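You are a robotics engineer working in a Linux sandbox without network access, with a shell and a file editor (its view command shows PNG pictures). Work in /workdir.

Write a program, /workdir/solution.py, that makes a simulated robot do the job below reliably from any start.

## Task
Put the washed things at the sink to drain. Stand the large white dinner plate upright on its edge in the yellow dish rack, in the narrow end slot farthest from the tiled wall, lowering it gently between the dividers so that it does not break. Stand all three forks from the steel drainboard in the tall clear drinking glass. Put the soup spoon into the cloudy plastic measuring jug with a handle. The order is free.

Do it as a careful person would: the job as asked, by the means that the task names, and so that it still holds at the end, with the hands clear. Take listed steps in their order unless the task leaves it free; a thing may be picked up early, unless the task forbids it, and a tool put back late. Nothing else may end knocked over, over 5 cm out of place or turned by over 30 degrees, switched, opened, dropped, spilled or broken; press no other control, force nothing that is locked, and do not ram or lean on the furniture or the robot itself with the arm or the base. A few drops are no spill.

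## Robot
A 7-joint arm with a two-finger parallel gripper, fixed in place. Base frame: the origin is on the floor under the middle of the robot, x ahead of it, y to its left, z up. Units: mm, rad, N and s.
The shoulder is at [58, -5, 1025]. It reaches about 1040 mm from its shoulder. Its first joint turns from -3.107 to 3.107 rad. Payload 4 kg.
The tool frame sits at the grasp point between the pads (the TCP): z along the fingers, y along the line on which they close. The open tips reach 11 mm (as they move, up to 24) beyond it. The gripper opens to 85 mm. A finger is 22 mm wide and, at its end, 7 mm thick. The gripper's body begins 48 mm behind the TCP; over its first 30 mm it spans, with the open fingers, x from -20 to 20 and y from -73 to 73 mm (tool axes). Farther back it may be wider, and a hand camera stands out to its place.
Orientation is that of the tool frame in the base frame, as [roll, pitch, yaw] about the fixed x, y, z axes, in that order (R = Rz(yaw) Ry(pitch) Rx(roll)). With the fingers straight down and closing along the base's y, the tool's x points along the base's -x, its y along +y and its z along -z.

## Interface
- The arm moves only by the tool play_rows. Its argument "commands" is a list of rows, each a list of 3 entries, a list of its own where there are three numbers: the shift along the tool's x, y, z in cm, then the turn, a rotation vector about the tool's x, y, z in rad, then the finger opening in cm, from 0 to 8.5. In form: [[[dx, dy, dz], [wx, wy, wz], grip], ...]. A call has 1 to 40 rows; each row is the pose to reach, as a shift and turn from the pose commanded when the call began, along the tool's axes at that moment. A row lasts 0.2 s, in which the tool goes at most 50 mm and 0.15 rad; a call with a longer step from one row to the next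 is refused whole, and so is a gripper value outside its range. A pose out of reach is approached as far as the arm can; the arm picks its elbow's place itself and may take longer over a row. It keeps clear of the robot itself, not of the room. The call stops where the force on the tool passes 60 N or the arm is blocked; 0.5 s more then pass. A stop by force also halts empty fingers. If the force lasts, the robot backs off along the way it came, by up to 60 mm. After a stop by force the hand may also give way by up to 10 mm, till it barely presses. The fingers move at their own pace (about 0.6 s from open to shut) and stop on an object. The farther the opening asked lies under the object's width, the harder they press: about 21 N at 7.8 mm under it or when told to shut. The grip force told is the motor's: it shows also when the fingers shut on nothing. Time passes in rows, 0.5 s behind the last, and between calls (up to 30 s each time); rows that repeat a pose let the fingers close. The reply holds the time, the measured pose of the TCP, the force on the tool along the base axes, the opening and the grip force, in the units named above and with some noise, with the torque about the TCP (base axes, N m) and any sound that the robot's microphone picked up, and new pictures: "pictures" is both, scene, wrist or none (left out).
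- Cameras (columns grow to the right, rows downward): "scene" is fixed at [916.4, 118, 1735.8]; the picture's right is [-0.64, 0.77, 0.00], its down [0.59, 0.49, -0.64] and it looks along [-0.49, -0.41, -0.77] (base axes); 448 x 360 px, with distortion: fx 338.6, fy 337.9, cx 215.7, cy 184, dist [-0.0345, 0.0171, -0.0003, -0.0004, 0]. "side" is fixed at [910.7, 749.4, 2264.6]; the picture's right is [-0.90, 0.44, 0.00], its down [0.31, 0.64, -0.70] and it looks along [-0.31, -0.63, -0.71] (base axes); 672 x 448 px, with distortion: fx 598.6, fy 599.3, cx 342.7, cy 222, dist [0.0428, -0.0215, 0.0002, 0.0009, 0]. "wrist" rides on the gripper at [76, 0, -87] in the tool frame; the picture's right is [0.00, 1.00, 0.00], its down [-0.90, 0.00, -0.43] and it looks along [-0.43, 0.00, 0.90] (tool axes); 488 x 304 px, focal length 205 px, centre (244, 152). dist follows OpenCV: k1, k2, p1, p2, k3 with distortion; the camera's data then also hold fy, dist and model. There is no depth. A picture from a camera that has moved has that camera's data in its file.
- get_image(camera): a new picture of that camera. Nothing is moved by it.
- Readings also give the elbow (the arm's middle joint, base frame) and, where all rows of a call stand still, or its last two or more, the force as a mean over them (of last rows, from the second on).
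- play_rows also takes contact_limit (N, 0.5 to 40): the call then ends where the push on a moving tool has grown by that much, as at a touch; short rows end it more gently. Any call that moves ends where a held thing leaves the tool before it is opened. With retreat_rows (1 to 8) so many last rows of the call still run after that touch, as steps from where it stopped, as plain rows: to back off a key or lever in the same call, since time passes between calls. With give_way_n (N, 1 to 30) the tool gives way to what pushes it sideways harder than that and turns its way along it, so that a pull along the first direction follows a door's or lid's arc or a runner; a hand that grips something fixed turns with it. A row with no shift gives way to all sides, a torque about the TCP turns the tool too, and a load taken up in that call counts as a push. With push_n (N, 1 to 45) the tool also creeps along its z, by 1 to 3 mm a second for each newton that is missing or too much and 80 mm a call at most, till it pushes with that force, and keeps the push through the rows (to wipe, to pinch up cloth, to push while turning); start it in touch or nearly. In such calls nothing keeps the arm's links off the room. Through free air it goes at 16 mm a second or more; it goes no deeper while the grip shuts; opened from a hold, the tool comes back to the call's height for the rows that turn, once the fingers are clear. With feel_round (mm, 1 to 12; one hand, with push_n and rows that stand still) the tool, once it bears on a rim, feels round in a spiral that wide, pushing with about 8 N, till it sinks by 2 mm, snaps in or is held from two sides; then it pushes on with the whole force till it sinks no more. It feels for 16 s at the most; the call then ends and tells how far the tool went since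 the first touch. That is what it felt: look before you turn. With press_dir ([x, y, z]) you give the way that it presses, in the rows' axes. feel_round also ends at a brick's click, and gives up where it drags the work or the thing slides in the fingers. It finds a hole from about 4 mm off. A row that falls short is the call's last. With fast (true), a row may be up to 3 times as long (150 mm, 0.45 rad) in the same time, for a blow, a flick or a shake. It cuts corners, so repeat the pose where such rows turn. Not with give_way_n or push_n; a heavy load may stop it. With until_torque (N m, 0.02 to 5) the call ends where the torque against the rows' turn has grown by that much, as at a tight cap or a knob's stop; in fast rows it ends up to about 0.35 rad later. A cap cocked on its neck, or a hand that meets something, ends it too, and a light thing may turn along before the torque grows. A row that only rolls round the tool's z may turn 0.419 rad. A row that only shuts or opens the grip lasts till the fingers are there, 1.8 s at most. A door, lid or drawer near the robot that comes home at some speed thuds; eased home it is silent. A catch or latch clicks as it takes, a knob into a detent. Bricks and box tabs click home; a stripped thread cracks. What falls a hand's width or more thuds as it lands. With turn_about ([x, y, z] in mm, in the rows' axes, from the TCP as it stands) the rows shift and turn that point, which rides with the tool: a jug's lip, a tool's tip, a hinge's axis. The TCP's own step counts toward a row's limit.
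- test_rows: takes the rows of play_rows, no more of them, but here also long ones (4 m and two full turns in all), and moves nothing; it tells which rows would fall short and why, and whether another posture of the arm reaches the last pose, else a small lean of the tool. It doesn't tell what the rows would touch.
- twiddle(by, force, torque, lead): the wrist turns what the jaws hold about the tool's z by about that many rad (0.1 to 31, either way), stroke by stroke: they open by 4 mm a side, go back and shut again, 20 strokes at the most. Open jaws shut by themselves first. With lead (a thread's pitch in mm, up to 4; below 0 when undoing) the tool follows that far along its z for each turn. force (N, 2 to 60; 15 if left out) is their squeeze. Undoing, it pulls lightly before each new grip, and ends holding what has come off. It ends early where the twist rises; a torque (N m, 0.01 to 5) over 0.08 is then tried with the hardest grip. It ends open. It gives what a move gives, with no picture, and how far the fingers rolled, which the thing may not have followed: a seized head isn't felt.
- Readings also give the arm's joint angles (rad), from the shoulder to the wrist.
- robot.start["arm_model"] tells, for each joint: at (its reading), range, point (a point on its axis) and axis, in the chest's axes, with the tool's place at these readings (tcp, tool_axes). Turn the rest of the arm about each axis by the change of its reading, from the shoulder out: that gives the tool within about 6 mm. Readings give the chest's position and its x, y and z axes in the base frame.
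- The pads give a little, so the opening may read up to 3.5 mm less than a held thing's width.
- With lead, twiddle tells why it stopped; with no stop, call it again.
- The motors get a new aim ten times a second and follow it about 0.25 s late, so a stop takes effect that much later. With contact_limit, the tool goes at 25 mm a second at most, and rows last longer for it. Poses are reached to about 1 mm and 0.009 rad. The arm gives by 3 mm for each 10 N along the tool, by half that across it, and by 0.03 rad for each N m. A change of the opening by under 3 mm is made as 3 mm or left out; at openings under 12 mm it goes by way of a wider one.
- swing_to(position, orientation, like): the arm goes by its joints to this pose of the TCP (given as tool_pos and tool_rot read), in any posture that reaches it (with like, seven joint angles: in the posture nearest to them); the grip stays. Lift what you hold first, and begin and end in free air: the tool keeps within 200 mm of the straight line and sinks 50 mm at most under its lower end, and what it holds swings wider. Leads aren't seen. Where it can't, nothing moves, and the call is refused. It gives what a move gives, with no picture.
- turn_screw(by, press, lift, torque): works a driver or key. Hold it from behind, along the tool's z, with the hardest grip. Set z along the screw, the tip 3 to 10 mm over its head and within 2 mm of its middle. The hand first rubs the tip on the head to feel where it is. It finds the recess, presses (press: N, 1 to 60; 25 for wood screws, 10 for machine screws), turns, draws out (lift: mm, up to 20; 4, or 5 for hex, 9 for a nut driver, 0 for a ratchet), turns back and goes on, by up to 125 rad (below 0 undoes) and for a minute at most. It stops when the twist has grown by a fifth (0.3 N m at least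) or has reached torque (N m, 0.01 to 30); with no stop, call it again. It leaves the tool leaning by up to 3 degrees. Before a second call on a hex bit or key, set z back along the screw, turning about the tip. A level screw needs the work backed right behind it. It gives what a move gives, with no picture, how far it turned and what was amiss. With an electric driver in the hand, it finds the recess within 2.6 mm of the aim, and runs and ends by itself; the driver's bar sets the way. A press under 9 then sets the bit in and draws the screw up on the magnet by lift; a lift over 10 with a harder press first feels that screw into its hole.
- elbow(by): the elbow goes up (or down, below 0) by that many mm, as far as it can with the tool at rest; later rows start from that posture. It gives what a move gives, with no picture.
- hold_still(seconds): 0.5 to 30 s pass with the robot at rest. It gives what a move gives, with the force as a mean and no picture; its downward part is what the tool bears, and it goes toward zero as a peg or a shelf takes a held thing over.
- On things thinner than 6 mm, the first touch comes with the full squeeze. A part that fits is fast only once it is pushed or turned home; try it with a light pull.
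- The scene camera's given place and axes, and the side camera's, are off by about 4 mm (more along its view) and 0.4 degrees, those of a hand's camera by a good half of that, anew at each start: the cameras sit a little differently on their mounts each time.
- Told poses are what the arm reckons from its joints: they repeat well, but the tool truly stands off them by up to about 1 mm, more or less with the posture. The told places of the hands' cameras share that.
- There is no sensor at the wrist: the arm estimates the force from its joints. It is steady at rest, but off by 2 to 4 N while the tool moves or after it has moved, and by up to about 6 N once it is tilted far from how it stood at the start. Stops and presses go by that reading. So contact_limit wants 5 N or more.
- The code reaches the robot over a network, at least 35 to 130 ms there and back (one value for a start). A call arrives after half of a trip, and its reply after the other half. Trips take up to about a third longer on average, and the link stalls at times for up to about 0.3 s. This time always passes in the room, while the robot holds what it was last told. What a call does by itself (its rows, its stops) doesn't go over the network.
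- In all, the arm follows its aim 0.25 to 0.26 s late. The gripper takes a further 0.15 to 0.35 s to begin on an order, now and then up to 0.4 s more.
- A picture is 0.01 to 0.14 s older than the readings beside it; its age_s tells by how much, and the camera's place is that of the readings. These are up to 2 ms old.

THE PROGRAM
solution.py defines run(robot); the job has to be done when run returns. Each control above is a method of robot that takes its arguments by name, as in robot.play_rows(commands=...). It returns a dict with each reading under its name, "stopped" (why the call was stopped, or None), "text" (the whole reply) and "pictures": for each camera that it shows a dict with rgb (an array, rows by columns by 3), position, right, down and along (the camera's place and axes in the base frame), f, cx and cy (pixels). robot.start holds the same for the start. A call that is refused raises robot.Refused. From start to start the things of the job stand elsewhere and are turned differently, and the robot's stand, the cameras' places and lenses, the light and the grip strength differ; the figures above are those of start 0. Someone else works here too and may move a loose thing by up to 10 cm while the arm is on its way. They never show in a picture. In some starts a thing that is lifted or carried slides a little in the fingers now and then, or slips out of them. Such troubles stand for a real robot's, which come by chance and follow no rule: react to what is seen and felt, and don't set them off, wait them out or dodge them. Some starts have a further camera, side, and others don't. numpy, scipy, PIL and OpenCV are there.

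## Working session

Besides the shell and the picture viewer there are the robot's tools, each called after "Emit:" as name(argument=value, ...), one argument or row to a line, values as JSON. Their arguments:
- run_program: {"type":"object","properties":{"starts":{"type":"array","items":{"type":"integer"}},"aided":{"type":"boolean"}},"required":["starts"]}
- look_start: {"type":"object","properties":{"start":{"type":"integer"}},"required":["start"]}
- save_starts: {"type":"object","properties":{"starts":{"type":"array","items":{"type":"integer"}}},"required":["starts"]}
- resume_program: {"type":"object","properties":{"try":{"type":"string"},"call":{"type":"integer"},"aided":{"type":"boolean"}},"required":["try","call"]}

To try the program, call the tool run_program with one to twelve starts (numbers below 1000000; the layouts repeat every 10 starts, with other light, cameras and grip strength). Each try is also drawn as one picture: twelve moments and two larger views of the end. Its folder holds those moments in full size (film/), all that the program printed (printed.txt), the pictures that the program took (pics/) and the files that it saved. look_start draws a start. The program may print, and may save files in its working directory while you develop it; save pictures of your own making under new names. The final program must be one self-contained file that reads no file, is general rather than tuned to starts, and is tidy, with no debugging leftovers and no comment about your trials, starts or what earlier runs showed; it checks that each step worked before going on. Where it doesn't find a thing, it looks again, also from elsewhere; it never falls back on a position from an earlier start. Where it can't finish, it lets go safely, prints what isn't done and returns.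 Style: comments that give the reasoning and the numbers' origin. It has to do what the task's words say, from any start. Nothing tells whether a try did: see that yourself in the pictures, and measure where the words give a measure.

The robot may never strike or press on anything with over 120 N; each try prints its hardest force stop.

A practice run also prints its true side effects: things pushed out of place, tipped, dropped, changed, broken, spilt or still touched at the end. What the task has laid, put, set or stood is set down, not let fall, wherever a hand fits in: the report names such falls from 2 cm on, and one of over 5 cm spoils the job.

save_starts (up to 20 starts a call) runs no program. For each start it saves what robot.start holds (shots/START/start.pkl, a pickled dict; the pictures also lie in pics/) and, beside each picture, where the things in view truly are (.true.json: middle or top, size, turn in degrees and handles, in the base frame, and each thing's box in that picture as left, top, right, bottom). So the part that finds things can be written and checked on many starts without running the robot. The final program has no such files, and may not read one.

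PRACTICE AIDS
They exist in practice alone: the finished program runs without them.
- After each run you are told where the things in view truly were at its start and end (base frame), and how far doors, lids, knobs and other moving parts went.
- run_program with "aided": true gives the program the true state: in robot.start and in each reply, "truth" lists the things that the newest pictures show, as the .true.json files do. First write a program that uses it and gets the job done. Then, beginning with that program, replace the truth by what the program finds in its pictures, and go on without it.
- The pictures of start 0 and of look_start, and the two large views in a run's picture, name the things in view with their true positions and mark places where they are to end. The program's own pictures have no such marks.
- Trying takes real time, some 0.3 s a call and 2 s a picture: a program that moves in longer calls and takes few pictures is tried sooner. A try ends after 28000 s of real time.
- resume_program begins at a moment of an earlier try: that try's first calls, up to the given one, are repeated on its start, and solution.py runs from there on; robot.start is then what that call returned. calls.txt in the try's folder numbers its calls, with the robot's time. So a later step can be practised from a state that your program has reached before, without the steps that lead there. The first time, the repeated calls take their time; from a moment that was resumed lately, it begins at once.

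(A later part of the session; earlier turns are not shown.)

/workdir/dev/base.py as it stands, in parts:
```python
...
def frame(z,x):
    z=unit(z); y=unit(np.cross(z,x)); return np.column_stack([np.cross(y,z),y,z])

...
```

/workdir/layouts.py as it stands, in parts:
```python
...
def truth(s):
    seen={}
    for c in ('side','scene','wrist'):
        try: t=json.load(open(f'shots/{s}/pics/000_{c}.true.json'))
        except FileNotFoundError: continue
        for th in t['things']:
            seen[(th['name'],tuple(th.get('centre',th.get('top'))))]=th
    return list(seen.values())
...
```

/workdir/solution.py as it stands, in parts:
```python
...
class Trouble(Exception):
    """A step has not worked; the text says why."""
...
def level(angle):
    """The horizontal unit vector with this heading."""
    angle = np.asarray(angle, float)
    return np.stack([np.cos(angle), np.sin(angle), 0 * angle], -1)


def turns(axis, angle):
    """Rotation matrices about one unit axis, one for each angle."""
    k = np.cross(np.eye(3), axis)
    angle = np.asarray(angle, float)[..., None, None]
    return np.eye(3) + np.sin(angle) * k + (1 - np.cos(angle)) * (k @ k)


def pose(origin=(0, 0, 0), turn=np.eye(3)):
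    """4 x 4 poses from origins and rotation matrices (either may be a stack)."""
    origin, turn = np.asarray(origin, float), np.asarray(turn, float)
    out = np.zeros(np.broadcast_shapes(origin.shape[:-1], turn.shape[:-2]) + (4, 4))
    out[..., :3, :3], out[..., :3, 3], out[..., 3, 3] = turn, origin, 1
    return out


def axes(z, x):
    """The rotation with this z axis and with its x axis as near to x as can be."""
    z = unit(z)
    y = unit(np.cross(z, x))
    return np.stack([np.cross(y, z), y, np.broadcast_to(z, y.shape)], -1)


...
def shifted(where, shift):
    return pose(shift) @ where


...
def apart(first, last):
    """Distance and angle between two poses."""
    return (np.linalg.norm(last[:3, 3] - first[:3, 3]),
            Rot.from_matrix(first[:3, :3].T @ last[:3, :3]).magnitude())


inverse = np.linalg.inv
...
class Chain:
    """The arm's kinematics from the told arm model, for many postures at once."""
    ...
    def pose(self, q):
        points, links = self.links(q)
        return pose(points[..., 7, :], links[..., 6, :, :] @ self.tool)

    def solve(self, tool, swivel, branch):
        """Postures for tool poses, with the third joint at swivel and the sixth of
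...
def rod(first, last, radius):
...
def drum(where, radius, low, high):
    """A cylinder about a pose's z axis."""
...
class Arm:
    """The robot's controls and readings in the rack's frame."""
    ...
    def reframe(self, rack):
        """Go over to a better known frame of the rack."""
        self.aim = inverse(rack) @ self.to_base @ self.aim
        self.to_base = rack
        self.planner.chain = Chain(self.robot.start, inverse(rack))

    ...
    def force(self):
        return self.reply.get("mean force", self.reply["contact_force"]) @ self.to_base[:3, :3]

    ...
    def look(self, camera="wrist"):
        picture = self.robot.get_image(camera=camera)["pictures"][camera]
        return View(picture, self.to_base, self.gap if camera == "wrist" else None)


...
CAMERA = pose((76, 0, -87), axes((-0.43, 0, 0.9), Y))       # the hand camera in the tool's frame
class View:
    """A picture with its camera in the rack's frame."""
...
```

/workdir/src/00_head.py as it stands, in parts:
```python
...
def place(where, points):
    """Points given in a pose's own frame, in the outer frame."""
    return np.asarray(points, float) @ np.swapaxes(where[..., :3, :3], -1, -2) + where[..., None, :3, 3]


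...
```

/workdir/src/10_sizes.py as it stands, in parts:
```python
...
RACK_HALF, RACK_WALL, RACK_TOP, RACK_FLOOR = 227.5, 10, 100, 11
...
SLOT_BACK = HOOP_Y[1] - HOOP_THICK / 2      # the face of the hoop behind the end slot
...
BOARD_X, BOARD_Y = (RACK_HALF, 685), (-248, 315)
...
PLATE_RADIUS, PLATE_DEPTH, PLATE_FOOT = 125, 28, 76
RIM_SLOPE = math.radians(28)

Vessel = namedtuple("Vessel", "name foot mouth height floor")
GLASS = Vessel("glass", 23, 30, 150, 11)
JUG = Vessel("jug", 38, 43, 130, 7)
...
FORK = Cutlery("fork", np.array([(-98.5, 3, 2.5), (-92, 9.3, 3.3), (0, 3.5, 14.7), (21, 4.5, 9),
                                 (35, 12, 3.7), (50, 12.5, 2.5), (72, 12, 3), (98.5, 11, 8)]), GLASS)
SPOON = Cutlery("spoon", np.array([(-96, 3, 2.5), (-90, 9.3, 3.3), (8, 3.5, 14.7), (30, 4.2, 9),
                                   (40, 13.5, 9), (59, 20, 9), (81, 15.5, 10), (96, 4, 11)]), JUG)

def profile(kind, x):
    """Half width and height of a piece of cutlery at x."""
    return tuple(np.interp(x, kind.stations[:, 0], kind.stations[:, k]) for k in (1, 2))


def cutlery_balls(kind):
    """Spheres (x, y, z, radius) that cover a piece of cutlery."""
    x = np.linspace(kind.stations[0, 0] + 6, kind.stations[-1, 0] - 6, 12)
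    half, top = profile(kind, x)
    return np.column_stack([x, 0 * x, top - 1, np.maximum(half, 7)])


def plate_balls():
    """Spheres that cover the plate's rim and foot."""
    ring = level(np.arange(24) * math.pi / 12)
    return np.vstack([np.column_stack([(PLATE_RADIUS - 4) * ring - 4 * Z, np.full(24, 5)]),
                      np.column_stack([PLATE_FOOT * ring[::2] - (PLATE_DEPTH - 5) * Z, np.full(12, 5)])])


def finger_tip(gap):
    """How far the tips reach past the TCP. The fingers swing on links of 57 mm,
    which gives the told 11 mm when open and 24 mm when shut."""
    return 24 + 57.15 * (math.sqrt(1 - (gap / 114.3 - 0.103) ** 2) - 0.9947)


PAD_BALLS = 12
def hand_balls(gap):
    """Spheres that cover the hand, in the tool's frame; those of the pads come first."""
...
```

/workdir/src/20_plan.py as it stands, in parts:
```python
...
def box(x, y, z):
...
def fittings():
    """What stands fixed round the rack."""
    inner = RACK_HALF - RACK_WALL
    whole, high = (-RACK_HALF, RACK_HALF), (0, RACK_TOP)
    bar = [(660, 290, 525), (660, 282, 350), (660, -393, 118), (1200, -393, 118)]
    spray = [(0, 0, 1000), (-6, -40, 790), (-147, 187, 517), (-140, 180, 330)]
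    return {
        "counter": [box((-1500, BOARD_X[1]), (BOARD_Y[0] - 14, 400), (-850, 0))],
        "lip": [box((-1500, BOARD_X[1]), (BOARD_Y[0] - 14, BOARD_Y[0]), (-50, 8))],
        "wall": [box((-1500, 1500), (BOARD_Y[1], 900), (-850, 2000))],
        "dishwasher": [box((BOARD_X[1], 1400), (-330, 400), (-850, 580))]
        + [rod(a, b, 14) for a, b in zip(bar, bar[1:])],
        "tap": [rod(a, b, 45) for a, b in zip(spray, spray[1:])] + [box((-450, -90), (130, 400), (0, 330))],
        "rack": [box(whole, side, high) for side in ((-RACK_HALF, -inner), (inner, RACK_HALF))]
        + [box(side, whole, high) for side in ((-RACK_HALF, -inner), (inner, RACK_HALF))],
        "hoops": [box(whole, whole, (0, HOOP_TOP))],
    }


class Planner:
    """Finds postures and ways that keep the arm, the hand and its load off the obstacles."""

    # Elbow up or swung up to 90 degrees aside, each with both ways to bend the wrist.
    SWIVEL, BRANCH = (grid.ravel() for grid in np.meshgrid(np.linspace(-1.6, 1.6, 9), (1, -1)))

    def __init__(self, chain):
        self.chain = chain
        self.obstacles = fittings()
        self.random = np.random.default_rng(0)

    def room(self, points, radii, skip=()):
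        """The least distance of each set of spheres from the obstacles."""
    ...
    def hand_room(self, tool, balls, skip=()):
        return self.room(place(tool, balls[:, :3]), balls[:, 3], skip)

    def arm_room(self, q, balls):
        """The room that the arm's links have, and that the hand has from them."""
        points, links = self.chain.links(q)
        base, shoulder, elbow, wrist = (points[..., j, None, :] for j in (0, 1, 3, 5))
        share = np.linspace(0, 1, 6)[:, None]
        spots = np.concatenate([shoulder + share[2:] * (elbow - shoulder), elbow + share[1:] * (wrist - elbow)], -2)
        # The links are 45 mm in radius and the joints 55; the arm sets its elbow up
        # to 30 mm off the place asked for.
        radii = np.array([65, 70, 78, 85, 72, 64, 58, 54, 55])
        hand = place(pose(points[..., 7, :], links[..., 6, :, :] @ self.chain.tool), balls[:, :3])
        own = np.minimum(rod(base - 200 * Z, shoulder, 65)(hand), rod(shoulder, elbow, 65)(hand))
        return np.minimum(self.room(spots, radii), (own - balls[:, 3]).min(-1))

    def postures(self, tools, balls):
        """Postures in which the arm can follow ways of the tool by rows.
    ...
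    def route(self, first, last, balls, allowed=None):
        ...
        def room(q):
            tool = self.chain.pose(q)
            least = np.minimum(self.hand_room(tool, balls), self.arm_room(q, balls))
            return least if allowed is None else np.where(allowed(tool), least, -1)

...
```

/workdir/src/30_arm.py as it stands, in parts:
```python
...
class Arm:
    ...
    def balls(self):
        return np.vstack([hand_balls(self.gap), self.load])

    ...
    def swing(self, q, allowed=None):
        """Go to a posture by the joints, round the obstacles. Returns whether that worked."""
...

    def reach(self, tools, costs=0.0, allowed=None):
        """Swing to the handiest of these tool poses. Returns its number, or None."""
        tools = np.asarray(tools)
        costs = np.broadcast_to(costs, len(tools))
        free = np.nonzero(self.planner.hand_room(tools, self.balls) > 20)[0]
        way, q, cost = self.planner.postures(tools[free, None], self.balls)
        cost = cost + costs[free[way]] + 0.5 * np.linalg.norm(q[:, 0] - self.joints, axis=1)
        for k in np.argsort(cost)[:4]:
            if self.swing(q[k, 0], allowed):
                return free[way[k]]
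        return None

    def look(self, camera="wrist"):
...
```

```bash
cd /workdir
python3 - <<'E'
import re
s=open('src/20_plan.py').read()
s=s.replace('''        "counter": [box((-1500, BOARD_X[1]), (BOARD_Y[0] - 14, 400), (-850, 0))],
        "lip": [box((-1500, BOARD_X[1]), (BOARD_Y[0] - 14, BOARD_Y[0]), (-50, 8))],
''','''        "counter": [box((-1500, BOARD_X[1]), (BOARD_Y[0] - 5, 400), (-850, 0))],
''')
s=s.replace('''    def __init__(self, chain):
        self.chain = chain
        self.obstacles = fittings()
        self.random = np.random.default_rng(0)
''','''    # Loose things may be moved unseen, so swings keep above the tallest of them.
    LOOSE = staticmethod(box(BOARD_X, BOARD_Y, (0, GLASS.height - 10)))

    def __init__(self, chain):
        self.chain = chain
        self.obstacles = fittings()
        self.random = np.random.default_rng(0)
''')
s=s.replace('''    def arm_room(self, q, balls):''','''    def swing_room(self, tool, balls):
        points = place(tool, balls[:, :3])
        return np.minimum(self.room(points, balls[:, 3]), (self.LOOSE(points) - balls[:, 3]).min(-1))

    def arm_room(self, q, balls):''')
s=s.replace("least = np.minimum(self.hand_room(tool, balls), self.arm_room(q, balls))","least = np.minimum(self.swing_room(tool, balls), self.arm_room(q, balls))")
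open('src/20_plan.py','w').write(s)
s=open('src/30_arm.py').read()
s=s.replace('''    def reach(self, tools, costs=0.0, allowed=None):
        """Swing to the handiest of these tool poses. Returns its number, or None."""
        tools = np.asarray(tools)
        costs = np.broadcast_to(costs, len(tools))
        free = np.nonzero(self.planner.hand_room(tools, self.balls) > 20)[0]
        way, q, cost = self.planner.postures(tools[free, None], self.balls)
        cost = cost + costs[free[way]] + 0.5 * np.linalg.norm(q[:, 0] - self.joints, axis=1)
        for k in np.argsort(cost)[:4]:
            if self.swing(q[k, 0], allowed):
                return free[way[k]]
        return None
''','''    def reach(self, ways, costs=0.0, allowed=None, onward=None):
        """Swing to the beginning of the handiest of these ways of the tool, with an eye
        to the posture that comes after. Returns the way's number, or None."""
        free = self.planner.swing_room(ways[:, 0], self.balls) > 15
        free = np.nonzero(free if allowed is None else free & allowed(ways[:, 0]))[0]
        way, q, cost = self.planner.postures(ways[free], self.balls)
        cost = cost + np.broadcast_to(costs, len(ways))[free[way]] + travel(self.joints, q[:, 0])
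        if onward is not None:
            cost = cost + travel(q[:, -1], onward)
        for k in np.argsort(cost)[:6]:
            if self.swing(q[k, 0], allowed):
                return free[way[k]]
        return None
''')
open('src/30_arm.py','w').write(s)
s=open('src/20_plan.py').read()
s=s.replace('''class Planner:''','''def travel(first, last):
    """The cost of a swing between two postures."""
    return 0.5 * np.linalg.norm(last - first, axis=-1)


class Planner:''')
open('src/20_plan.py','w').write(s)
E
cat dev/e3.py dev/e4.py | cut -c1-240; cat layouts.py; python3 -c "
import json;print(json.dumps(json.load(open('shots/0/pics/000_scene.true.json')))[:3000])" ; ls shots/0 shots/0/pics
```

```text
def run(robot):
    a=X(robot); W,D=a.W,a.D
    try:
        al=math.radians(216); th=math.radians(35)
        e=D(math.cos(al),math.sin(al),0); t=np.cross(UP,e)
        g=W(109,-28,947.5)+114*e
        z=-e*math.cos(th)-UP*math.sin(th)
        for sg in (1,-1):
            q=a.best(g,frame(z,sg*t)); print(sg,q)
            q=a.best(W(0,-156,1180),frame(D(0,.5,-.87),sg*D(1,0,0))); print(sg,q)
        sg=1 if a.best(g,frame(z,t))[6]>0 else -1
        sg=SG
        R=frame(z,sg*t)
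        a.move(grip=26,hold=0)
        a.goto(g-45*z+100*UP,R)
        a.move(g-45*z); a.shot(); a.shot('side')
        a.move(g,step=3,contact_limit=8); a.shot(); a.tell('plate','side')
        a.move(grip=0,hold=4); a.shot(); a.tell('plate','side')
        a.move(g+15*UP,step=3,hold=3); a.shot(); a.tell('plate','side')
        a.move(g+60*UP,step=8,hold=3); a.shot(); a.tell('plate','side')
        a.take(robot.hold_still(seconds=5)); a.tell('plate','side')
        def pose(pitch,yaw):
            h=D(math.cos(math.radians(yaw)),math.sin(math.radians(yaw)),0); p=math.radians(pitch)
            return frame(h*math.cos(p)-UP*math.sin(p),-sg*np.cross(UP,h))
        a.move(W(90,-170,1180),pose(90,36),step=15,turn=.06,hold=3); a.shot(); a.tell('plate','side')
        a.move(W(90,-170,1180),pose(90,-90),step=15,turn=.1,hold=3); a.shot(); a.tell('plate','side')
        a.move(W(0,-160,1190),pose(118,-90),step=15,turn=.06,hold=3); a.shot(); a.tell('plate','side')
    finally: a.save()
SG=-1
def run(robot):
    a=X(robot); W,D=a.W,a.D; a.grip=0
    try:
        R=a.Rc
        a.move(W(4,-163,1190)); a.tell('plate','side')
        a.move(W(4,-163,1115),step=5,contact_limit=8,hold=2); a.tell('plate','side')
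        for z in range(1110,1085,-3):
            r=a.move(W(4,-163,z),step=1.5,hold=3); print(r.get('mean force'))
            if r['contact_force'][2]>-1.5: break
        a.tell('plate','side'); a.shot()
        a.move(grip=12,hold=2); a.tell('plate','side')
        a.move(grip=24,hold=2); a.tell('plate','side')
        a.move(grip=50,hold=2); a.tell('plate','side'); a.shot()
        a.move(a.pc-60*R[:,2],step=10); a.tell('plate','side'); a.shot()
        a.take(robot.hold_still(seconds=20)); a.tell('plate','side')
        print(a.last['text'])
    finally: a.save()
import pickle,json,numpy as np
U=np.array([-1,-1])/2**.5; V=np.array([1,-1])/2**.5
def truth(s):
    seen={}
    for c in ('side','scene','wrist'):
        try: t=json.load(open(f'shots/{s}/pics/000_{c}.true.json'))
        except FileNotFoundError: continue
        for th in t['things']:
            seen[(th['name'],tuple(th.get('centre',th.get('top'))))]=th
    return list(seen.values())
if __name__=='__main__':
  for s in range(10):
    T=truth(s)
    slot=[t for t in T if 'slot' in t['name']][0]
    c=np.array(slot['top'][:2])+155.6*V
    f=lambda p:(round((np.array(p[:2])-c)@U),round((np.array(p[:2])-c)@V))
    print(s,'rack',c.round(),'shoulder',f([60,0]),' | '.join(f"{t['name'].split()[-1]} {f(t['centre'])} {round((t.get('yaw',-135)+135+180)%360-180)}" for t in sorted(T,key=lambda t:t['name']) if 'centre' in t and t['name']!='dish rack'))
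    for t in T:
        if 'pivot' in t: print('     ',t['name'],'pivot',f(t['pivot']),t['pivot'][2],'handle',f(t['handles'][0]),t['handles'][0][2])
{"time_s": 0.0, "things": [{"name": "dinner plate", "centre": [594.0, -283.0, 945.0], "size": [250.0, 238.0, 28.0], "yaw": -135.0, "tilt": 2, "foot_top_z": [926.0, 964.0], "box": [133, 190, 226, 270]}, {"name": "dish rack's front slot", "top": [580.0, -116.0, 861.0], "size": [280.0, 44.0], "yaw": -135.0}, {"name": "fork", "centre": [322.0, -639.0, 857.0], "size": [197.0, 25.0, 15.0], "yaw": 140.0, "tilt": 0, "foot_top_z": [850.0, 865.0], "box": [137, 137, 189, 148]}, {"name": "tall glass", "centre": [422.0, -462.0, 925.0], "size": [60.0, 60.0, 150.0], "yaw": 105.0, "tilt": 0, "foot_top_z": [850.0, 1000.0], "box": [166, 144, 186, 186]}, {"name": "fork", "centre": [214.0, -610.0, 857.0], "size": [197.0, 25.0, 15.0], "yaw": 138.0, "tilt": 0, "foot_top_z": [850.0, 865.0], "box": [163, 127, 214, 136]}, {"name": "fork", "centre": [266.0, -466.0, 857.0], "size": [197.0, 25.0, 15.0], "yaw": 48.0, "tilt": 0, "foot_top_z": [850.0, 865.0], "box": [202, 138, 214, 176]}, {"name": "soup spoon", "centre": [219.0, -425.0, 857.0], "size": [192.0, 40.0, 15.0], "yaw": -135.0, "tilt": 0, "foot_top_z": [850.0, 865.0], "box": [217, 135, 230, 174]}, {"name": "measuring jug", "centre": [515.0, -620.0, 915.0], "size": [141.0, 86.0, 130.0], "yaw": -65.0, "tilt": 0, "foot_top_z": [850.0, 980.0], "box": [98, 137, 143, 182]}]}
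shots/0:
pics
start.pkl

shots/0/pics:
000_scene.json
000_scene.png
000_scene.true.json
000_side.json
000_side.png
000_side.true.json
000_wrist.json
000_wrist.png
000_wrist.true.json
```

```bash
cd /workdir; cat > src/70_ways.py <<'E'


# --------------------------------------------------------------------------
# Grips and ways
# --------------------------------------------------------------------------

HOVER = 200         # the TCP's height between swings and descents: the pads clear the glass

Grip = namedtuple("Grip", "tool opening width cost")        # tool: in the piece's frame


def grip_on(kind, x, lean, roll=0, side=1, cost=0.0):
    """A grip across a lying piece at x, with the open pads' lowest corner on the board.

    The fingers point toward the head by lean and sideways by roll (degrees). The
    camera is over the head for side 1 and over the handle for side -1."""
    lean, (half, top) = math.radians(lean), profile(kind, x)
    opening = 2 * half + 14
    turn = turns(X, math.radians(roll)) @ axes(X * math.sin(lean) - Z * math.cos(lean), side * X)
    height = 11 * abs(turn[2, 0]) + (opening / 2 + 7) * abs(turn[2, 1])
    tips = np.array([x + 8 * math.sin(lean), (height + 1 - top) * turn[1, 2] / turn[2, 2], height])
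    return Grip(pose(tips - finger_tip(opening) * turn[:, 2], turn), opening, 2 * half, cost)


def stowing_grips(kind):
    """Grips 160 mm from the tip, which can then reach the floor of the glass. The more
    the hand leans, the more its camera shows of the piece and of the vessel below it."""
    return [grip_on(kind, -60, lean, cost=(42 - lean) / 15) for lean in (42, 35, 28, 21, 14)]


def shifting_grips(kind):
    """Grips for getting a piece out of a tight place. A rolled hand has one pad off
    the board, so it can only take the piece where that arches high enough."""
    grips = [grip_on(kind, x, lean, roll, side, abs(x + 10) / 60 + abs(lean) / 40 + abs(roll) / 15)
             for x, rolls in ((-80, (0,)), (-60, (0,)), (-35, (0, 12, -12)), (-8, (0, 14, -14, 27, -27)))
             for roll in rolls for lean in (0, 18, -18, 36, -36) for side in (1, -1)]
    return grips


def descents(tools):
    """Ways down to tool poses near the board: for each the upright one, then for each
    the one along the fingers. The last 25 mm are upright in both."""
    tools = np.concatenate([tools, tools])
    out = -tools[:, :3, 2]
    out[:len(tools) // 2] = Z
    rise = out * ((HOVER - 25 - tools[:, 2, 3]) / out[:, 2])[:, None]
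    shifts = np.linspace(1, 0, 7)[:, None] * rise[:, None] + 25 * Z
    return pose(np.concatenate([shifts, 0 * shifts[:, :1]], 1)) @ tools[:, None]


def insertion(kind, centre, heading, lift):
    """Poses of a piece from over its vessel's mouth down to lift above its floor.

    The tip keeps to the near side and the handle leans away from the hand, toward
    heading. So each piece comes to rest on the far rim, clear of the next one's way."""
    vessel, far = kind.vessel, level(heading)
    tip = np.array([kind.stations[-1, 0], 0, kind.stations[-1, 2] - 1])
    near, tilt = (12, 8) if vessel is GLASS else (16, 16)
    poses = []
    for height, share in ((225, 0.3), (vessel.height + 12, 0.4), (vessel.height / 2, 0.8),
                          (vessel.floor + lift, 1)):
        angle = math.radians(share * tilt)
        turn = axes(Z * math.sin(angle) - far * math.cos(angle), -Z)
        poses.append(pose(centre - share * near * far + height * Z - turn @ tip, turn))
    return np.array(poses)


def gazes(eyes, spot, headings, aside=0.0):
    """Tool poses with the hand camera at the eyes and spot in the upper part of its
    picture, which the fingers leave free; aside (rad) puts it off the middle column."""
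    gaze = pose(CAMERA[:3, 3], turns(X, aside) @ axes((-0.25, 0, 0.97), X))
    return pose(eyes, axes(spot - eyes, level(headings))) @ inverse(gaze)


def over_board(points):
    """Whether a thing that slipped out here would fall on the drainboard."""
    return ((points[..., 0] > BOARD_X[0] + 30) & (points[..., 1] > BOARD_Y[0] + 15))


def plate_grip(azimuth, pitch):
    """The tool on the plate's rim, in the plate's frame. It points inward and down by
    pitch, and the TCP lies 11 mm within the edge, half way through the 5 mm thick rim."""
    out = level(azimuth)
    return pose((PLATE_RADIUS - 11) * out - 8.4 * Z,
                axes(-out * math.cos(pitch) - Z * math.sin(pitch), np.cross(out, Z)))


def hanging(heading, pitch, x, y, load):
    """The tool over x, y with its load 25 mm above the rack. Its x axis stays level,
    so that the plate's weight never twists it between the pads."""
    ahead = level(heading)
    turn = axes(ahead * math.cos(pitch) - Z * math.sin(pitch), np.cross(Z, ahead))
    return pose((x, y, RACK_TOP + 25 - (load[:, :3] @ turn[2] - load[:, 3]).min()), turn)


def carried(where, balls):
    """A thing's spheres in the frame in which where is given."""
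    return np.column_stack([place(where, balls[:, :3]), balls[:, 3]])
E
cat > src/80_job.py <<'E'


# --------------------------------------------------------------------------
# The job
# --------------------------------------------------------------------------

# Places of the hand camera for a survey and the spots that it looks at. From about
# 380 mm it takes in most of the board, and a fork's neck is still four pixels wide.
STATIONS = [((150, -190, 400), (90, -60, 100)), ((330, -230, 370), (390, -110, 0)),
            ((520, -190, 370), (510, -80, 0)), ((510, 10, 370), (500, 120, 0)),
            ((310, 10, 370), (370, 120, 0))]

Pick = namedtuple("Pick", "piece grip way posture cost")


class Job:
    def __init__(self, robot):
        self.arm = Arm(robot, first_rack(robot.start))
        self.planner = self.arm.planner
        self.random = np.random.default_rng(1)
        self.pieces, self.vessels, self.plate = [], {}, None
        self.stowed = {GLASS: 0, JUG: 0}
        self.leaning = {}       # the heading toward which the handles lean in each vessel
        self.held = None        # the thing in the fingers, placed in the tool's frame
        self.board = 0.0        # the height at which the pads last felt the board
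        self.racked = False

    # ---- knowing where things are

    def mark(self):
        """Enter the loose things among the planner's obstacles."""
        obstacles = self.planner.obstacles = fittings()
        for vessel, where in self.vessels.items():
            obstacles[vessel.name] = [drum(where, vessel.mouth + 4, 0, vessel.height)]
            if vessel is JUG:
                obstacles[vessel.name].append(drum(where @ pose(72 * X), 30, 0, vessel.height))
            if self.stowed[vessel]:
                obstacles["handles in " + vessel.name] = [
                    drum(where, vessel.mouth + 25, vessel.height, vessel.height + 50)]
        for piece in self.pieces:
            ends = place(piece.where, [(-88, 0, 2), (20, 0, 5), (48, 0, 0), (80, 0, 0)])
            obstacles[id(piece)] = [rod(*ends[:2], 10), rod(*ends[2:], piece.kind.stations[:, 1].max())]
        if self.plate is not None:
            obstacles["plate"] = [drum(self.plate, PLATE_RADIUS, -PLATE_DEPTH, 0)]

    def survey(self, spread=0):
        """Find everything anew; spread (mm) shifts the camera's places at random."""
        arm = self.arm
        arm.grip(85)
        views = []
        stations = STATIONS if arm.tool[0, 3] < 350 else STATIONS[::-1]
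        for eye, spot in stations:
            shifts = np.vstack([np.zeros(3), self.random.uniform(-70, 70, (7, 3))]).repeat(12, 0)
            eyes = eye + shifts + spread * self.random.uniform(-1, 1, 3) * (1, 1, 0.3)
            tools = gazes(eyes, np.array(spot), np.tile(np.arange(12) * math.pi / 6, 8))
            if arm.reach(tools[:, None], np.linalg.norm(shifts, axis=1) / 40) is not None:
                views.append(arm.look())
        if not views:
            raise Trouble("the arm finds no place to look from")
        if not self.vessels:
            arm.reframe(arm.to_base @ fit_rack(views))
            views = [View(view.picture, arm.to_base, view.gap) for view in views]
        for vessel in (GLASS, JUG):
            where = find_vessel(vessel, views, self.vessels.get(vessel))
            if where is not None:
                self.vessels[vessel] = where
        self.pieces = find_pieces(views, self.vessels)
        if not self.racked:
            self.plate = find_plate(views)
        self.mark()

    def peer(self, spot, onward=None):
        """Go and look down on a spot, past what the hand holds."""
        count = 300
        angles = self.random.uniform(0, 2 * math.pi, (2, count))
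        far, up = self.random.uniform(60, 200, count), self.random.uniform(290, 460, count)
        eyes = spot * (1, 1, 0) + far[:, None] * level(angles[0]) + up[:, None] * Z
        sides = (0.4, -0.4) if self.held else (0,)
        tools = np.concatenate([gazes(eyes, spot, angles[1], aside) for aside in sides])
        costs = np.tile(np.linalg.norm(eyes - spot, axis=1) / 100, len(sides))
        if not self.carry(tools[:, None], costs, onward):
            raise Trouble("the arm finds no place to look from")
        return self.arm.look()

    def carry(self, ways, costs, onward=None):
        """Swing to the handiest way; a held piece stays over the board if it can."""
        rules = [None]
        if self.held:
            rules.insert(0, lambda tools: over_board((tools @ self.held.where)[..., :3, 3]))
        for rule in rules:
            number = self.arm.reach(ways, costs, rule, onward)
            self.check_grip()
            if number is not None:
                self.way = ways[number]
                return True
        return False

    # ---- holding

    def hold(self, thing):
        self.held = thing
        self.arm.load = np.zeros((0, 4)) if thing is None else carried(
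            thing.where, plate_balls() if thing.kind is PLATE else cutlery_balls(thing.kind))

    def check_grip(self):
        """Nothing here is thinner than 2.4 mm, so shut fingers have lost their load."""
        if self.held and self.arm.gap < 1:
            name = self.held.kind.name
            self.hold(None)
            raise Trouble(f"the {name} has slipped out of the fingers")

    def check_seat(self, view=None):
        """See how the held thing sits in the fingers. Returns how far it has slid."""
        self.check_grip()
        seen = refit_held(view or self.arm.look(), self.held)
        if seen is None:
            raise Trouble(f"the {self.held.kind.name} does not sit in the fingers as it should")
        before = self.arm.load
        self.hold(seen)
        return np.linalg.norm(self.arm.load - before, axis=1).max()

    def move(self, *goals, **options):
        """A straight move that has to arrive."""
        arrived = self.arm.line(*goals, **options)
        self.check_grip()
        if not arrived:
            raise Trouble(f"a move ended early ({self.arm.reply['stopped'] or 'out of reach'})")

    def feel_board(self, tool):
        """Lower the pads until they touch the board, then ease off by a millimetre."""
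        arm = self.arm
        self.move(shifted(tool, (self.board + 5) * Z), contact_limit=8)
        if arm.line(shifted(tool, (self.board - 6) * Z), step=1, contact_limit=5):
            raise Trouble("the fingers do not find the board")
        height = arm.tool[2, 3] - tool[2, 3]
        if height > self.board + 4:
            raise Trouble("the fingers have landed on something")
        self.board = height
        self.move(shifted(tool, (height + 1) * Z))

    # ---- cutlery

    def free_descents(self, wheres, grips, kind, skip):
        """The descents to grips on pieces at wheres that are free for the hand and for
        the piece. Returns the numbers of their grips, and the ways."""
        planner = self.planner
        ways = descents(wheres @ np.array([grip.tool for grip in grips]))
        numbers = np.arange(len(ways)) % len(grips)
        free = []
        for way, grip in zip(ways, (grips[k] for k in numbers)):
            balls, load = hand_balls(grip.opening), carried(inverse(grip.tool), cutlery_balls(kind))
            if planner.hand_room(way, balls[PAD_BALLS:], skip).min() > 4:
                pads, piece = (planner.hand_room(way, part, skip + ("counter",)) for part in (balls[:PAD_BALLS], load))
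                free.append(pads.min() > 2 and piece.min() > min(5, piece[-1] - 1)
                            and planner.swing_room(way[0], np.vstack([balls, load])) > 8)
            else:
                free.append(False)
        return numbers[free], ways[free]

    def picks(self, piece, grips):
        """The possible picks of a piece with these grips, the handiest first."""
        numbers, ways = self.free_descents(piece.where, grips, piece.kind, (id(piece),))
        way, q, cost = self.planner.postures(ways, hand_balls(30))
        cost = cost + [grips[numbers[k]].cost for k in way] + 0.5 * travel(self.arm.joints, q[:, 0])
        return [Pick(piece, grips[numbers[way[k]]], ways[way[k]], q[k, 0], cost[k]) for k in np.argsort(cost)]

    def insertions(self, thing):
        """Ways of the tool that put a held piece into its vessel, and their costs.
        Each ends with the hand's way back."""
        vessel = thing.kind.vessel
        centre, inside = self.vessels[vessel][:3, 3] * (1, 1, 0), self.stowed[vessel]
        headings = self.leaning[vessel] + np.radians(np.arange(-45, 46, 15)) if inside else np.radians(np.arange(0, 360, 15))
        balls = hand_balls(30)
        ways, costs = [], []
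        for heading in headings:
            # A later piece comes to stand on the heads of those before it.
            for lift in 2 + 4 * inside + np.arange(0, 13, 4):
                way = insertion(thing.kind, centre, heading, lift) @ inverse(thing.where)
                way = np.concatenate([way, [shifted(way[-1], 70 * Z - 50 * level(heading))]])
                if (self.planner.hand_room(way, balls, ("handles in " + vessel.name,)).min() > 1
                        and self.planner.hand_room(way, balls, ("handles in " + vessel.name, vessel.name)).min() > 12):
                    ways.append(way)
                    costs.append(lift / 8 + (3 * abs(heading - self.leaning[vessel]) if inside else 0))
                    break
        return np.reshape(ways, (-1, 5, 4, 4)), np.array(costs)

    def next_pick(self):
        """The handiest pick from which a piece can go straight into its vessel, or None."""
        best = None
        for piece in self.pieces:
            if piece.kind.vessel not in self.vessels:
                continue
            onward = {}
            for pick in self.picks(piece, stowing_grips(piece.kind))[:30]:
                if id(pick.grip) not in onward:
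                    ways, costs = self.insertions(Thing(piece.kind, inverse(pick.grip.tool)))
                    way, q, cost = self.planner.postures(ways, hand_balls(30))
                    onward[id(pick.grip)] = q[:, 0], cost + costs[way]
                q, cost = onward[id(pick.grip)]
                if len(q):
                    total = pick.cost + (cost + travel(pick.posture, q)).min()
                    if best is None or total < best.cost:
                        best = pick._replace(cost=total)
        return best

    def take(self, pick):
        """Pick a piece off the board, looking at it anew at every stage of the way down."""
        arm, piece, grip = self.arm, pick.piece, pick.grip
        name = piece.kind.name
        arm.grip(grip.opening)
        if not arm.swing(pick.posture):
            raise Trouble(f"the arm finds no way to the {name}")
        self.way = pick.way
        offsets = pick.way[:, :3, 3] - pick.way[-1, :3, 3]
        for stage in range(3):
            seen = refit_lying(arm.look(), piece)
            if seen is None or apart(seen.where, pick.piece.where)[0] > 12:
                raise Trouble(f"the {name} is no longer where it was")
            piece, tool = seen, seen.where @ grip.tool
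            if stage == 0:
                self.move(shifted(tool, offsets[-2]), contact_limit=8)
            elif stage == 1:
                self.feel_board(tool)
        lying = shifted(piece.where, self.board * Z)
        if abs((inverse(arm.tool) @ lying @ grip.tool)[1, 3]) > 4:
            raise Trouble(f"the {name} does not lie between the fingers")
        arm.grip(0)
        if abs(arm.gap - grip.width) > 3.5:
            raise Trouble(f"the fingers have not closed on the {name}'s handle")
        # Closing has drawn the piece into the plane between the pads.
        seat = grip.tool.copy()
        seat[[0, 2], 3] = (inverse(lying) @ arm.tool)[[0, 2], 3]
        self.hold(Thing(piece.kind, inverse(seat)))
        self.pieces = [other for other in self.pieces if other is not pick.piece]
        self.mark()
        self.move(*(shifted(tool, offset) for offset in offsets[[-2, 0]]), step=12)

    def stow(self):
        """Stand the held piece in its vessel."""
        arm, kind = self.arm, self.held.kind
        vessel = kind.vessel
        ways, costs = self.insertions(self.held)
        way, q, cost = self.planner.postures(ways, hand_balls(30))
        if not len(way):
            raise Trouble(f"the arm cannot bring the {kind.name} into the {vessel.name}")
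        onward = q[np.argmin(cost + costs[way] + travel(arm.joints, q[:, 0])), 0]
        view = self.peer(self.vessels[vessel][:3, 3] + 0.7 * vessel.height * Z, onward)
        where = find_vessel(vessel, [view], self.vessels[vessel])
        if where is None:
            raise Trouble(f"the {vessel.name} is not to be seen")
        self.vessels[vessel] = where
        self.mark()
        self.check_seat(view)
        seat = self.held.where
        if not self.carry(*self.insertions(self.held)):
            raise Trouble(f"the arm cannot bring the {kind.name} into the {vessel.name}")
        way = self.way
        self.check_seat()
        way = way @ seat @ inverse(self.held.where)
        self.move(way[0], way[1], step=10)
        arm.look()
        self.move(way[2], contact_limit=6)
        arm.look()
        self.move(shifted(way[3], 20 * Z), contact_limit=6)
        arm.line(way[3], step=1.5, contact_limit=5)
        arm.look()
        self.leaning[vessel] = math.atan2(way[3][1, 2], way[3][0, 2])
        arm.grip(30)
        self.hold(None)
        self.stowed[vessel] += 1
        self.move(way[4], step=10)
        arm.look()
        self.move(shifted(way[4], 50 * Z))
        self.mark()

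    def lay_down(self, grip):
        """Lay the held piece on a free part of the board where it is easy to take again."""
        arm, kind = self.arm, self.held.kind
        count = 150
        spots = self.random.uniform((300, -200, 0), (600, 200, 0), (count, 3))
        wheres = pose(spots, turns(Z, self.random.uniform(0, 2 * math.pi, count)))
        room = self.planner.hand_room(wheres, cutlery_balls(kind), ("counter",))
        inside = over_board(place(wheres, [100 * X, -100 * X])).all(-1)
        wheres, room = wheres[(room > 20) & inside], room[(room > 20) & inside]
        options = []
        for where, free in zip(wheres, room):
            again = self.picks(Thing(kind, where), stowing_grips(kind)[:3:2])
            for way in self.free_descents(where, [grip], kind, ())[1]:
                options.append((way, (again[0].cost if again else 20) + max(70 - free, 0) / 25, where))
        if not options:
            raise Trouble(f"there is no place for the {kind.name}")
        ways, costs, wheres = (np.array(column) for column in zip(*options))
        if not self.carry(ways, costs):
            raise Trouble(f"the arm cannot lay the {kind.name} down")
        way = self.way
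        self.move(way[-2], shifted(way[-1], (self.board + 8) * Z), contact_limit=8)
        arm.line(shifted(way[-1], (self.board + 1.5) * Z), step=1, contact_limit=5)
        self.pieces.append(Thing(kind, way[-1] @ inverse(grip.tool)))
        arm.grip(grip.opening)
        self.hold(None)
        self.move(way[-2], way[0])
        self.mark()

    def shift_piece(self):
        """Move a piece that lies too tightly for a stowing grip to a better place."""
        picks = [pick for piece in self.pieces for pick in self.picks(piece, shifting_grips(piece.kind))[:1]]
        if not picks:
            raise Trouble("the hand cannot get at the cutlery that is left")
        pick = min(picks, key=lambda pick: pick.cost)
        self.take(pick)
        self.lay_down(pick.grip)

    # ---- the plate

    def plate_ways(self):
        """Ways of the tool from beside the plate's rim to over the slot, and their costs."""
        ways, costs = [], []
        for azimuth, cost in ((198, 0), (234, 2), (216, 3)):
            azimuth = math.radians(azimuth)
            flat = pose(self.plate[:3, 3], axes(self.plate[:3, 2], X))
            # Steeper than the rim by 7 degrees, the lower finger's knuckle clears the hoops.
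            grip = flat @ plate_grip(azimuth, RIM_SLOPE + math.radians(7))
            load = carried(inverse(plate_grip(azimuth, RIM_SLOPE)), plate_balls())
            heading = azimuth - math.pi
            back = grip @ pose(-45 * Z)
            for x, y in ((90, -170), (40, -180), (40, -110)):
                first = np.array([heading, RIM_SLOPE + math.radians(7), grip[0, 3], grip[1, 3]])
                stages = np.array([first, (heading, math.pi / 2, x, y), (-math.pi / 2, math.pi / 2, x, y),
                                   (-math.pi / 2, math.pi / 2 + RIM_SLOPE, 0, SLOT_BACK - 25)])
                steps = np.concatenate([np.linspace(a, b, 7)[1:] for a, b in zip(stages, stages[1:])])
                turning = [hanging(*step, load) for step in steps]
                way = np.array([shifted(back, 110 * Z), back, grip, shifted(grip, 55 * Z), *turning,
                                shifted(turning[-1], -(RACK_TOP + 25 - RACK_FLOOR) * Z)])
                hand = self.planner.hand_room(way, hand_balls(26), ("plate", "hoops")).min()
                if hand > 3 and self.planner.hand_room(way[4:-1], load, ("plate",)).min() > 15:
                    ways.append(way)
                    costs.append(cost)
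        return np.reshape(ways, (-1, 23, 4, 4)), np.array(costs)

    def rack_plate(self):
        arm = self.arm
        arm.grip(26)
        if not self.carry(*self.plate_ways()):
            raise Trouble("the arm finds no way to take the plate")
        way, planned = self.way, self.plate
        arm.look()
        self.move(way[1], contact_limit=8)
        arm.look()
        self.move(way[2], step=3, contact_limit=8)
        arm.look()
        arm.grip(0)
        if not 2 < arm.gap < 9:
            raise Trouble("the fingers have not closed on the plate's rim")
        inward = way[2][:3, 2]
        self.hold(Thing(PLATE, inverse(plate_grip(math.atan2(-inward[1], -inward[0]), RIM_SLOPE))))
        self.plate = None
        self.mark()
        self.move(shifted(way[2], 15 * Z), step=3, rest=0)
        self.move(way[3], step=8)
        self.check_seat()
        self.move(*way[4:-1], step=15)
        self.check_seat()
        # Upright, with its foot 4 mm in front of the hoop behind the slot: it will lean
        # back on that hoop by a few degrees only.
        goal = arm.aim @ self.held.where
        turn = Rot.align_vectors([-Y], [goal[:3, 2]])[0].as_matrix() @ goal[:3, :3]
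        goal = pose((0, SLOT_BACK - 4 - PLATE_DEPTH, RACK_FLOOR + PLATE_RADIUS), turn) @ inverse(self.held.where)
        self.move(shifted(goal, (RACK_TOP + 15 - RACK_FLOOR) * Z), step=8, rest=3)
        arm.look()
        self.move(shifted(goal, 12 * Z), contact_limit=8, rest=3)
        hanging_force = arm.force[2]
        for depth in range(10, -20, -2):
            self.move(shifted(goal, depth * Z), step=1, rest=3)
            if arm.force[2] > hanging_force + 3:
                break
        else:
            raise Trouble("the plate does not reach the rack's floor")
        arm.look()
        self.plate = arm.tool @ self.held.where
        for opening in (12, 24, 50):
            arm.grip(opening)
        self.hold(None)
        self.racked = True
        self.move(arm.aim @ pose(-70 * Z), step=10)
        self.mark()
        arm.look()
        arm.grip(85)
        self.peer(self.plate[:3, 3])

    # ---- the whole

    def withdraw(self):
        """After a trouble: let go of nothing from a height, and get the hand up."""
        arm = self.arm
        if self.held is None:
            arm.grip(max(arm.gap + 12, 30))
        if arm.aim[2, 3] < HOVER:
            arm.line(shifted(arm.aim, 25 * Z), shifted(arm.aim, (HOVER - arm.aim[2, 3]) * Z), contact_limit=12)

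    def work(self):
        self.survey()
        for _ in range(12):
            try:
                if not self.pieces:
                    break
                pick = self.next_pick()
                if pick is None:
                    self.shift_piece()
                else:
                    self.take(pick)
                    self.check_seat()
                    self.stow()
            except Trouble as trouble:
                print(f"Trying again, because {trouble}.")
                self.withdraw()
                if self.held:
                    return
                self.survey(40)
        self.survey(40)
        self.rack_plate()


def run(robot):
    Job(robot).work()
E
python3 - <<'E'
s=open('src/10_sizes.py').read()
s=s.replace('''RIM_SLOPE = math.radians(28)
''','''RIM_SLOPE = math.radians(28)
PLATE = namedtuple("Plate", "name")("plate")
''')
s=s.replace('''

def profile(kind, x):''','''
Thing = namedtuple("Thing", "kind where")


def profile(kind, x):''')
open('src/10_sizes.py','w').write(s)
E
cat > dev/truthsense.py <<'E'

def first_rack(start): return rack_truth(start['truth'])
def _T(view,name): return truths(view.picture['truth'],RACK[0],name)
def fit_rack(views): return np.eye(4)
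def true_vessel(vessel,c,yaw): return pose(c*(1,1,0)-(27.5*level(yaw) if vessel is JUG else 0),turns(Z,yaw))
def find_vessel(vessel,views,near=None):
    for v in views[::-1]:
        for c,yaw,t in _T(v,vessel.name): return true_vessel(vessel,c,yaw)
def find_pieces(views,vessels):
    out=[]
    for v in views[::-1]:
        for kind in (FORK,SPOON):
            for c,yaw,t in _T(v,kind.name):
                if c[2]<20 and c[2]>-5 and all(np.linalg.norm(c[:2]-o.where[:2,3])>6 for o in out): out.append(Thing(kind,pose(c*(1,1,0),turns(Z,yaw))))
    return out
def find_plate(views):
    for v in views[::-1]:
        for c,yaw,t in _T(v,'plate'):
            R=turns(Y,-math.radians(t['tilt'])); return pose(c+14*R[:,2],R)
def refit_lying(view,piece):
    for p in find_pieces([view],{}):
        if apart(p.where,piece.where)[0]<15: return p
def refit_held(view,thing):
    tool=view.camera@inverse(CAMERA)
    return thing
E
cat > dev/aid.py <<'E'

import pickle
def rack_truth(T):
    slot=[t for t in T if 'slot' in t['name']][0]
    R=turns(Z,math.radians(slot['yaw'])); c=np.array(slot['top'],float)+155.6*R[:,1]; c[2]=850
    return pose(c,R)
SHOTS=[]; RACK=[None]; JOB=[None]; SEEN={}
def truths(T,rack,name):
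    out=[]
    for t in T or ():
        if name in t['name'] and 'centre' in t:
            c=place(inverse(rack),[t['centre']])[0]; yaw=math.radians(t.get('yaw',0))-math.atan2(rack[1,0],rack[0,0])
            out.append((c,yaw,t))
    return out
def logged(robot):
    import sys,time
    class L:
        start=robot.start; Refused=robot.Refused; last=robot.start; calls=0
        def __getattr__(s,k):
            f=getattr(robot,k)
            def g(**kw):
                L.calls+=1
                fr=sys._getframe(1); names=[]
                while fr is not None:
                    if 'self' in fr.f_locals and isinstance(fr.f_locals['self'],Job) and fr.f_code.co_name not in ('work','move','carry'): names.append(f'{fr.f_code.co_name}')
                    fr=fr.f_back
                tag='/'.join(names[::-1])
                try: r=f(**kw)
                except robot.Refused as e:
                    print(f'  [{L.calls}] {tag} REFUSED',e); raise
                job=JOB[0]
                if k=='get_image':
                    p=dict(r['pictures'][kw['camera']])
                    p.update(truth=r.get('truth'),cam=kw['camera'],gap=L.last['finger_gap'],call=L.calls,tool_pos=L.last['tool_pos'],tool_rot=L.last['tool_rot'],tag=tag)
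                    if job: p.update(to_base=job.arm.to_base,held=job.held and (job.held.kind.name,job.held.where),stowed={v.name:n for v,n in job.stowed.items()},
                                     vessels={v.name:w for v,w in job.vessels.items()},pieces=[(x.kind.name,x.where) for x in job.pieces],plate=job.plate)
                    SHOTS.append(p); r['pictures'][kw['camera']]['truth']=r.get('truth')
                    line=f'  [{L.calls}] t{L.last["time"]:.0f} {tag} gap {L.last["finger_gap"]}'
                    if job and r.get('truth'):
                        tool=RACK[0]; tool=inverse(RACK[0])@job.arm.to_base@job.arm.tool
                        line+=f' at {tool[:3,3].round()}'
                        if job.held:
                            mid=place(job.held.where,[(0,0,-14 if job.held.kind is PLATE else 7.4)])[0]
                            own=[(place(inverse(tool),[c])[0],t) for c,yaw,t in truths(r['truth'],RACK[0],job.held.kind.name)]
                            if own:
                                o,t=min(own,key=lambda a:np.linalg.norm(a[0]-mid)); line+=f' held {job.held.kind.name} true-believed {(o-mid).round(1)} tilt {t["tilt"]} foot {t["foot_top_z"][0]-850}'
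                        now={}
                        for n in ('fork','spoon','glass','jug','plate'):
                            for c,yaw,t in truths(r['truth'],RACK[0],n):
                                if job.held and n==job.held.kind.name and np.linalg.norm(c-tool[:3,3])<130 and (n=='plate' or np.linalg.norm(place(inverse(tool),[c])[0]-mid)<25): continue
                                if not any(np.linalg.norm(c-o)<2.5 for o in SEEN.get(n,[])):
                                    SEEN.setdefault(n,[]).append(c); line+=f'\n        NEW {n} {c.round()} yaw {round((math.degrees(yaw)+180)%360-180)} tilt {t["tilt"]} z {np.array(t["foot_top_z"])-850}'
                    print(line)
                elif 'tool_pos' in r:
                    L.last=r
                    if r['stopped']: print(f'  [{L.calls}] t{r["time"]:.0f} {tag} STOP {r["stopped"][:70]} F {r["contact_force"]} z {r["tool_pos"][2]-850:.1f} gap {r["finger_gap"]}')
                    if 'sound' in r['text'] or 'heard' in r['text']: print(f'  [{L.calls}] {tag} SOUND',[l for l in r['text'].split('\n') if 'sound' in l or 'heard' in l])
                return r
            return g
    return L()
def run(robot):
    import time,traceback
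    np.set_printoptions(suppress=True,linewidth=200)
    robot=logged(robot)
    if robot.start.get('truth'): RACK[0]=rack_truth(robot.start['truth'])
    t0=time.process_time()
    try:
        JOB[0]=Job(robot); JOB[0].work()
    except Exception: print(traceback.format_exc())
    finally:
        print('END t',robot.last['time'],'calls',robot.calls,'cpu',round(time.process_time()-t0))
        pickle.dump(SHOTS,open('shots.pkl','wb'))
E
cat > build.sh <<'E'
#!/bin/bash
# truth: truth stubs + logging; logged: real perception + logging; final: the program itself
cd /workdir
case $1 in
truth) cat src/*.py dev/aid.py dev/truthsense.py > solution.py;;
logged) cat src/*.py dev/aid.py > solution.py;;
final) cat src/*.py > solution.py;;
esac
cat src/*.py > dev/prog.py
E
chmod +x build.sh; ./build.sh truth
cat > dev/fake.py <<'E'
"""A kinematic stand-in for the robot, to catch plain errors offline."""
import sys,pickle,copy,numpy as np,math
sys.path.insert(0,'/workdir')
import solution as S
from layouts import truth
from scipy.spatial.transform import Rotation as Rot
class Fake:
    class Refused(Exception): pass
    def __init__(s,n):
        s.start=pickle.load(open(f'/workdir/shots/{n}/start.pkl','rb')); s.T=copy.deepcopy(truth(n)); s.start['truth']=s.T
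        s.chain=S.Chain(s.start,np.eye(4)); s.q=np.array(s.start['joint angles']); s.tool=S.pose(s.start['tool_pos'],Rot.from_euler('xyz',s.start['tool_rot']).as_matrix())
        s.gap=85; s.t=0; s.held=None; s.F=0
    def reply(s,stop=None):
        if s.held:
            t,rel=s.held; w=s.tool@rel; t['centre']=w[:3,3].tolist(); t['yaw']=math.degrees(math.atan2(w[1,0],w[0,0]))
        return {'time':s.t,'tool_pos':s.tool[:3,3].tolist(),'tool_rot':Rot.from_matrix(s.tool[:3,:3]).as_euler('xyz').tolist(),'joint angles':s.q.tolist(),'finger_gap':s.gap,'contact_force':[0,0,s.F],'stopped':stop,'text':'','grip_force':0}
    def play_rows(s,commands,**o):
        first=s.tool; stop=None
        for d,w,g in commands:
            s.tool=first@S.pose(np.array(d)*10,Rot.from_rotvec(w).as_matrix()); s.t+=.2
            low=S.place(s.tool,[(a*11,b*(s.gap/2+7),S.finger_tip(s.gap)) for a in(1,-1) for b in (1,-1)])[:,2].min()
            if low<850 and 'contact_limit' in o: stop='touch'; break
        q,sp=s.chain.solve(s.tool,s.q[2],np.sign(s.q[5])); assert sp>0,(q,sp); s.q=q
        if g==0 and not s.held:
            t=min((t for t in s.T if any(k in t['name'] for k in('fork','spoon','plate'))),key=lambda t:np.linalg.norm(t['centre']-s.tool[:3,3]) if 'plate' not in t['name'] else abs(np.linalg.norm(t['centre']-s.tool[:3,3])-114)*3+30)
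            rel=S.inverse(s.tool)@S.pose(t['centre'],S.turns(S.Z,math.radians(t['yaw']))); s.held=(t,rel)
            s.gap=5 if 'plate' in t['name'] else 2*S.profile(S.FORK,S.inverse(rel)[0,3])[0]
        elif g>0: s.held=None; s.gap=g*10
        s.F=5 if s.held and 'plate' in s.held[0]['name'] and s.tool[2,3]<1095 else 0
        return s.reply(stop)
    def swing_to(s,position,orientation,like):
        s.t+=np.abs(s.q-like).max()/.33; s.q=np.array(like); s.tool=S.pose(position,Rot.from_euler('xyz',orientation).as_matrix()); return s.reply()
    def get_image(s,camera):
        p=dict(s.start['pictures']['wrist']); c=s.tool@S.CAMERA; p.update(position=c[:3,3],right=c[:3,0],down=c[:3,1],along=c[:3,2])
        return {'pictures':{camera:p},'truth':copy.deepcopy(s.T)}
if __name__=='__main__':
    import os; os.chdir('/workdir'); f=Fake(int(sys.argv[1])); os.chdir('/tmp'); S.run(f)
E
time python3 dev/fake.py 0 | cut -c1-200
```

```text
  [3] t2 survey gap 85.0 at [  87. -130.  324.]
        NEW fork [552.  32.   7.] yaw -85 tilt 0 z [ 0. 15.]
        NEW fork [608. -65.   7.] yaw -87 tilt 0 z [ 0. 15.]
        NEW fork [ 470. -130.    7.] yaw -177 tilt 0 z [ 0. 15.]
        NEW spoon [ 474. -192.    7.] yaw 0 tilt 0 z [ 0. 15.]
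        NEW glass [356. -23.  75.] yaw -120 tilt 0 z [  0. 150.]
        NEW jug [402. 155.  65.] yaw 70 tilt 0 z [  0. 130.]
        NEW plate [108. -28.  95.] yaw 0 tilt 2 z [ 76. 114.]
  [5] t3 survey gap 85.0 at [ 300. -173.  274.]
  [7] t5 survey gap 85.0 at [ 472. -137.  279.]
  [9] t6 survey gap 85.0 at [455.  39. 272.]
  [11] t8 survey gap 85.0 at [274.  41. 264.]
  [14] t10 take gap 29.048979591836734 at [ 268. -193.  200.]
  [16] t12 take gap 29.048979591836734 at [ 403. -192.   50.]
  [18] t14 take/feel_board STOP touch F [0, 0, 0] z 23.9 gap 29.048979591836734
  [20] t15 take gap 29.048979591836734 at [ 403. -192.   25.]
  [23] t19 check_seat gap 15.88527593303508 at [ 268. -192.  200.] held spoon true-believed [ 0.4  0.  -0.4] tilt 0 foot 0.0
  [26] t21 stow/peer gap 15.88527593303508 at [369. 125. 277.] held spoon true-believed [ 0.4  0.  -0.4] tilt 0 foot 0.0
  [29] t24 stow/check_seat gap 15.88527593303508 at [394. 122. 392.] held spoon true-believed [ 0.4  0.  -0.4] tilt 0 foot 0.0
  [31] t26 stow gap 15.88527593303508 at [394. 125. 309.] held spoon true-believed [ 0.4  0.  -0.4] tilt 0 foot 0.0
  [33] t27 stow gap 15.88527593303508 at [391. 137. 231.] held spoon true-believed [ 0.4  0.  -0.4] tilt 0 foot 0.0
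  [36] t31 stow gap 15.88527593303508 at [389. 143. 173.] held spoon true-believed [ 0.4  0.  -0.4] tilt 0 foot 0.0
  [39] t33 stow gap 30.0 at [402.  95. 243.]
        NEW spoon [390. 141. 101.] yaw -75 tilt 0 z [ 0. 15.]
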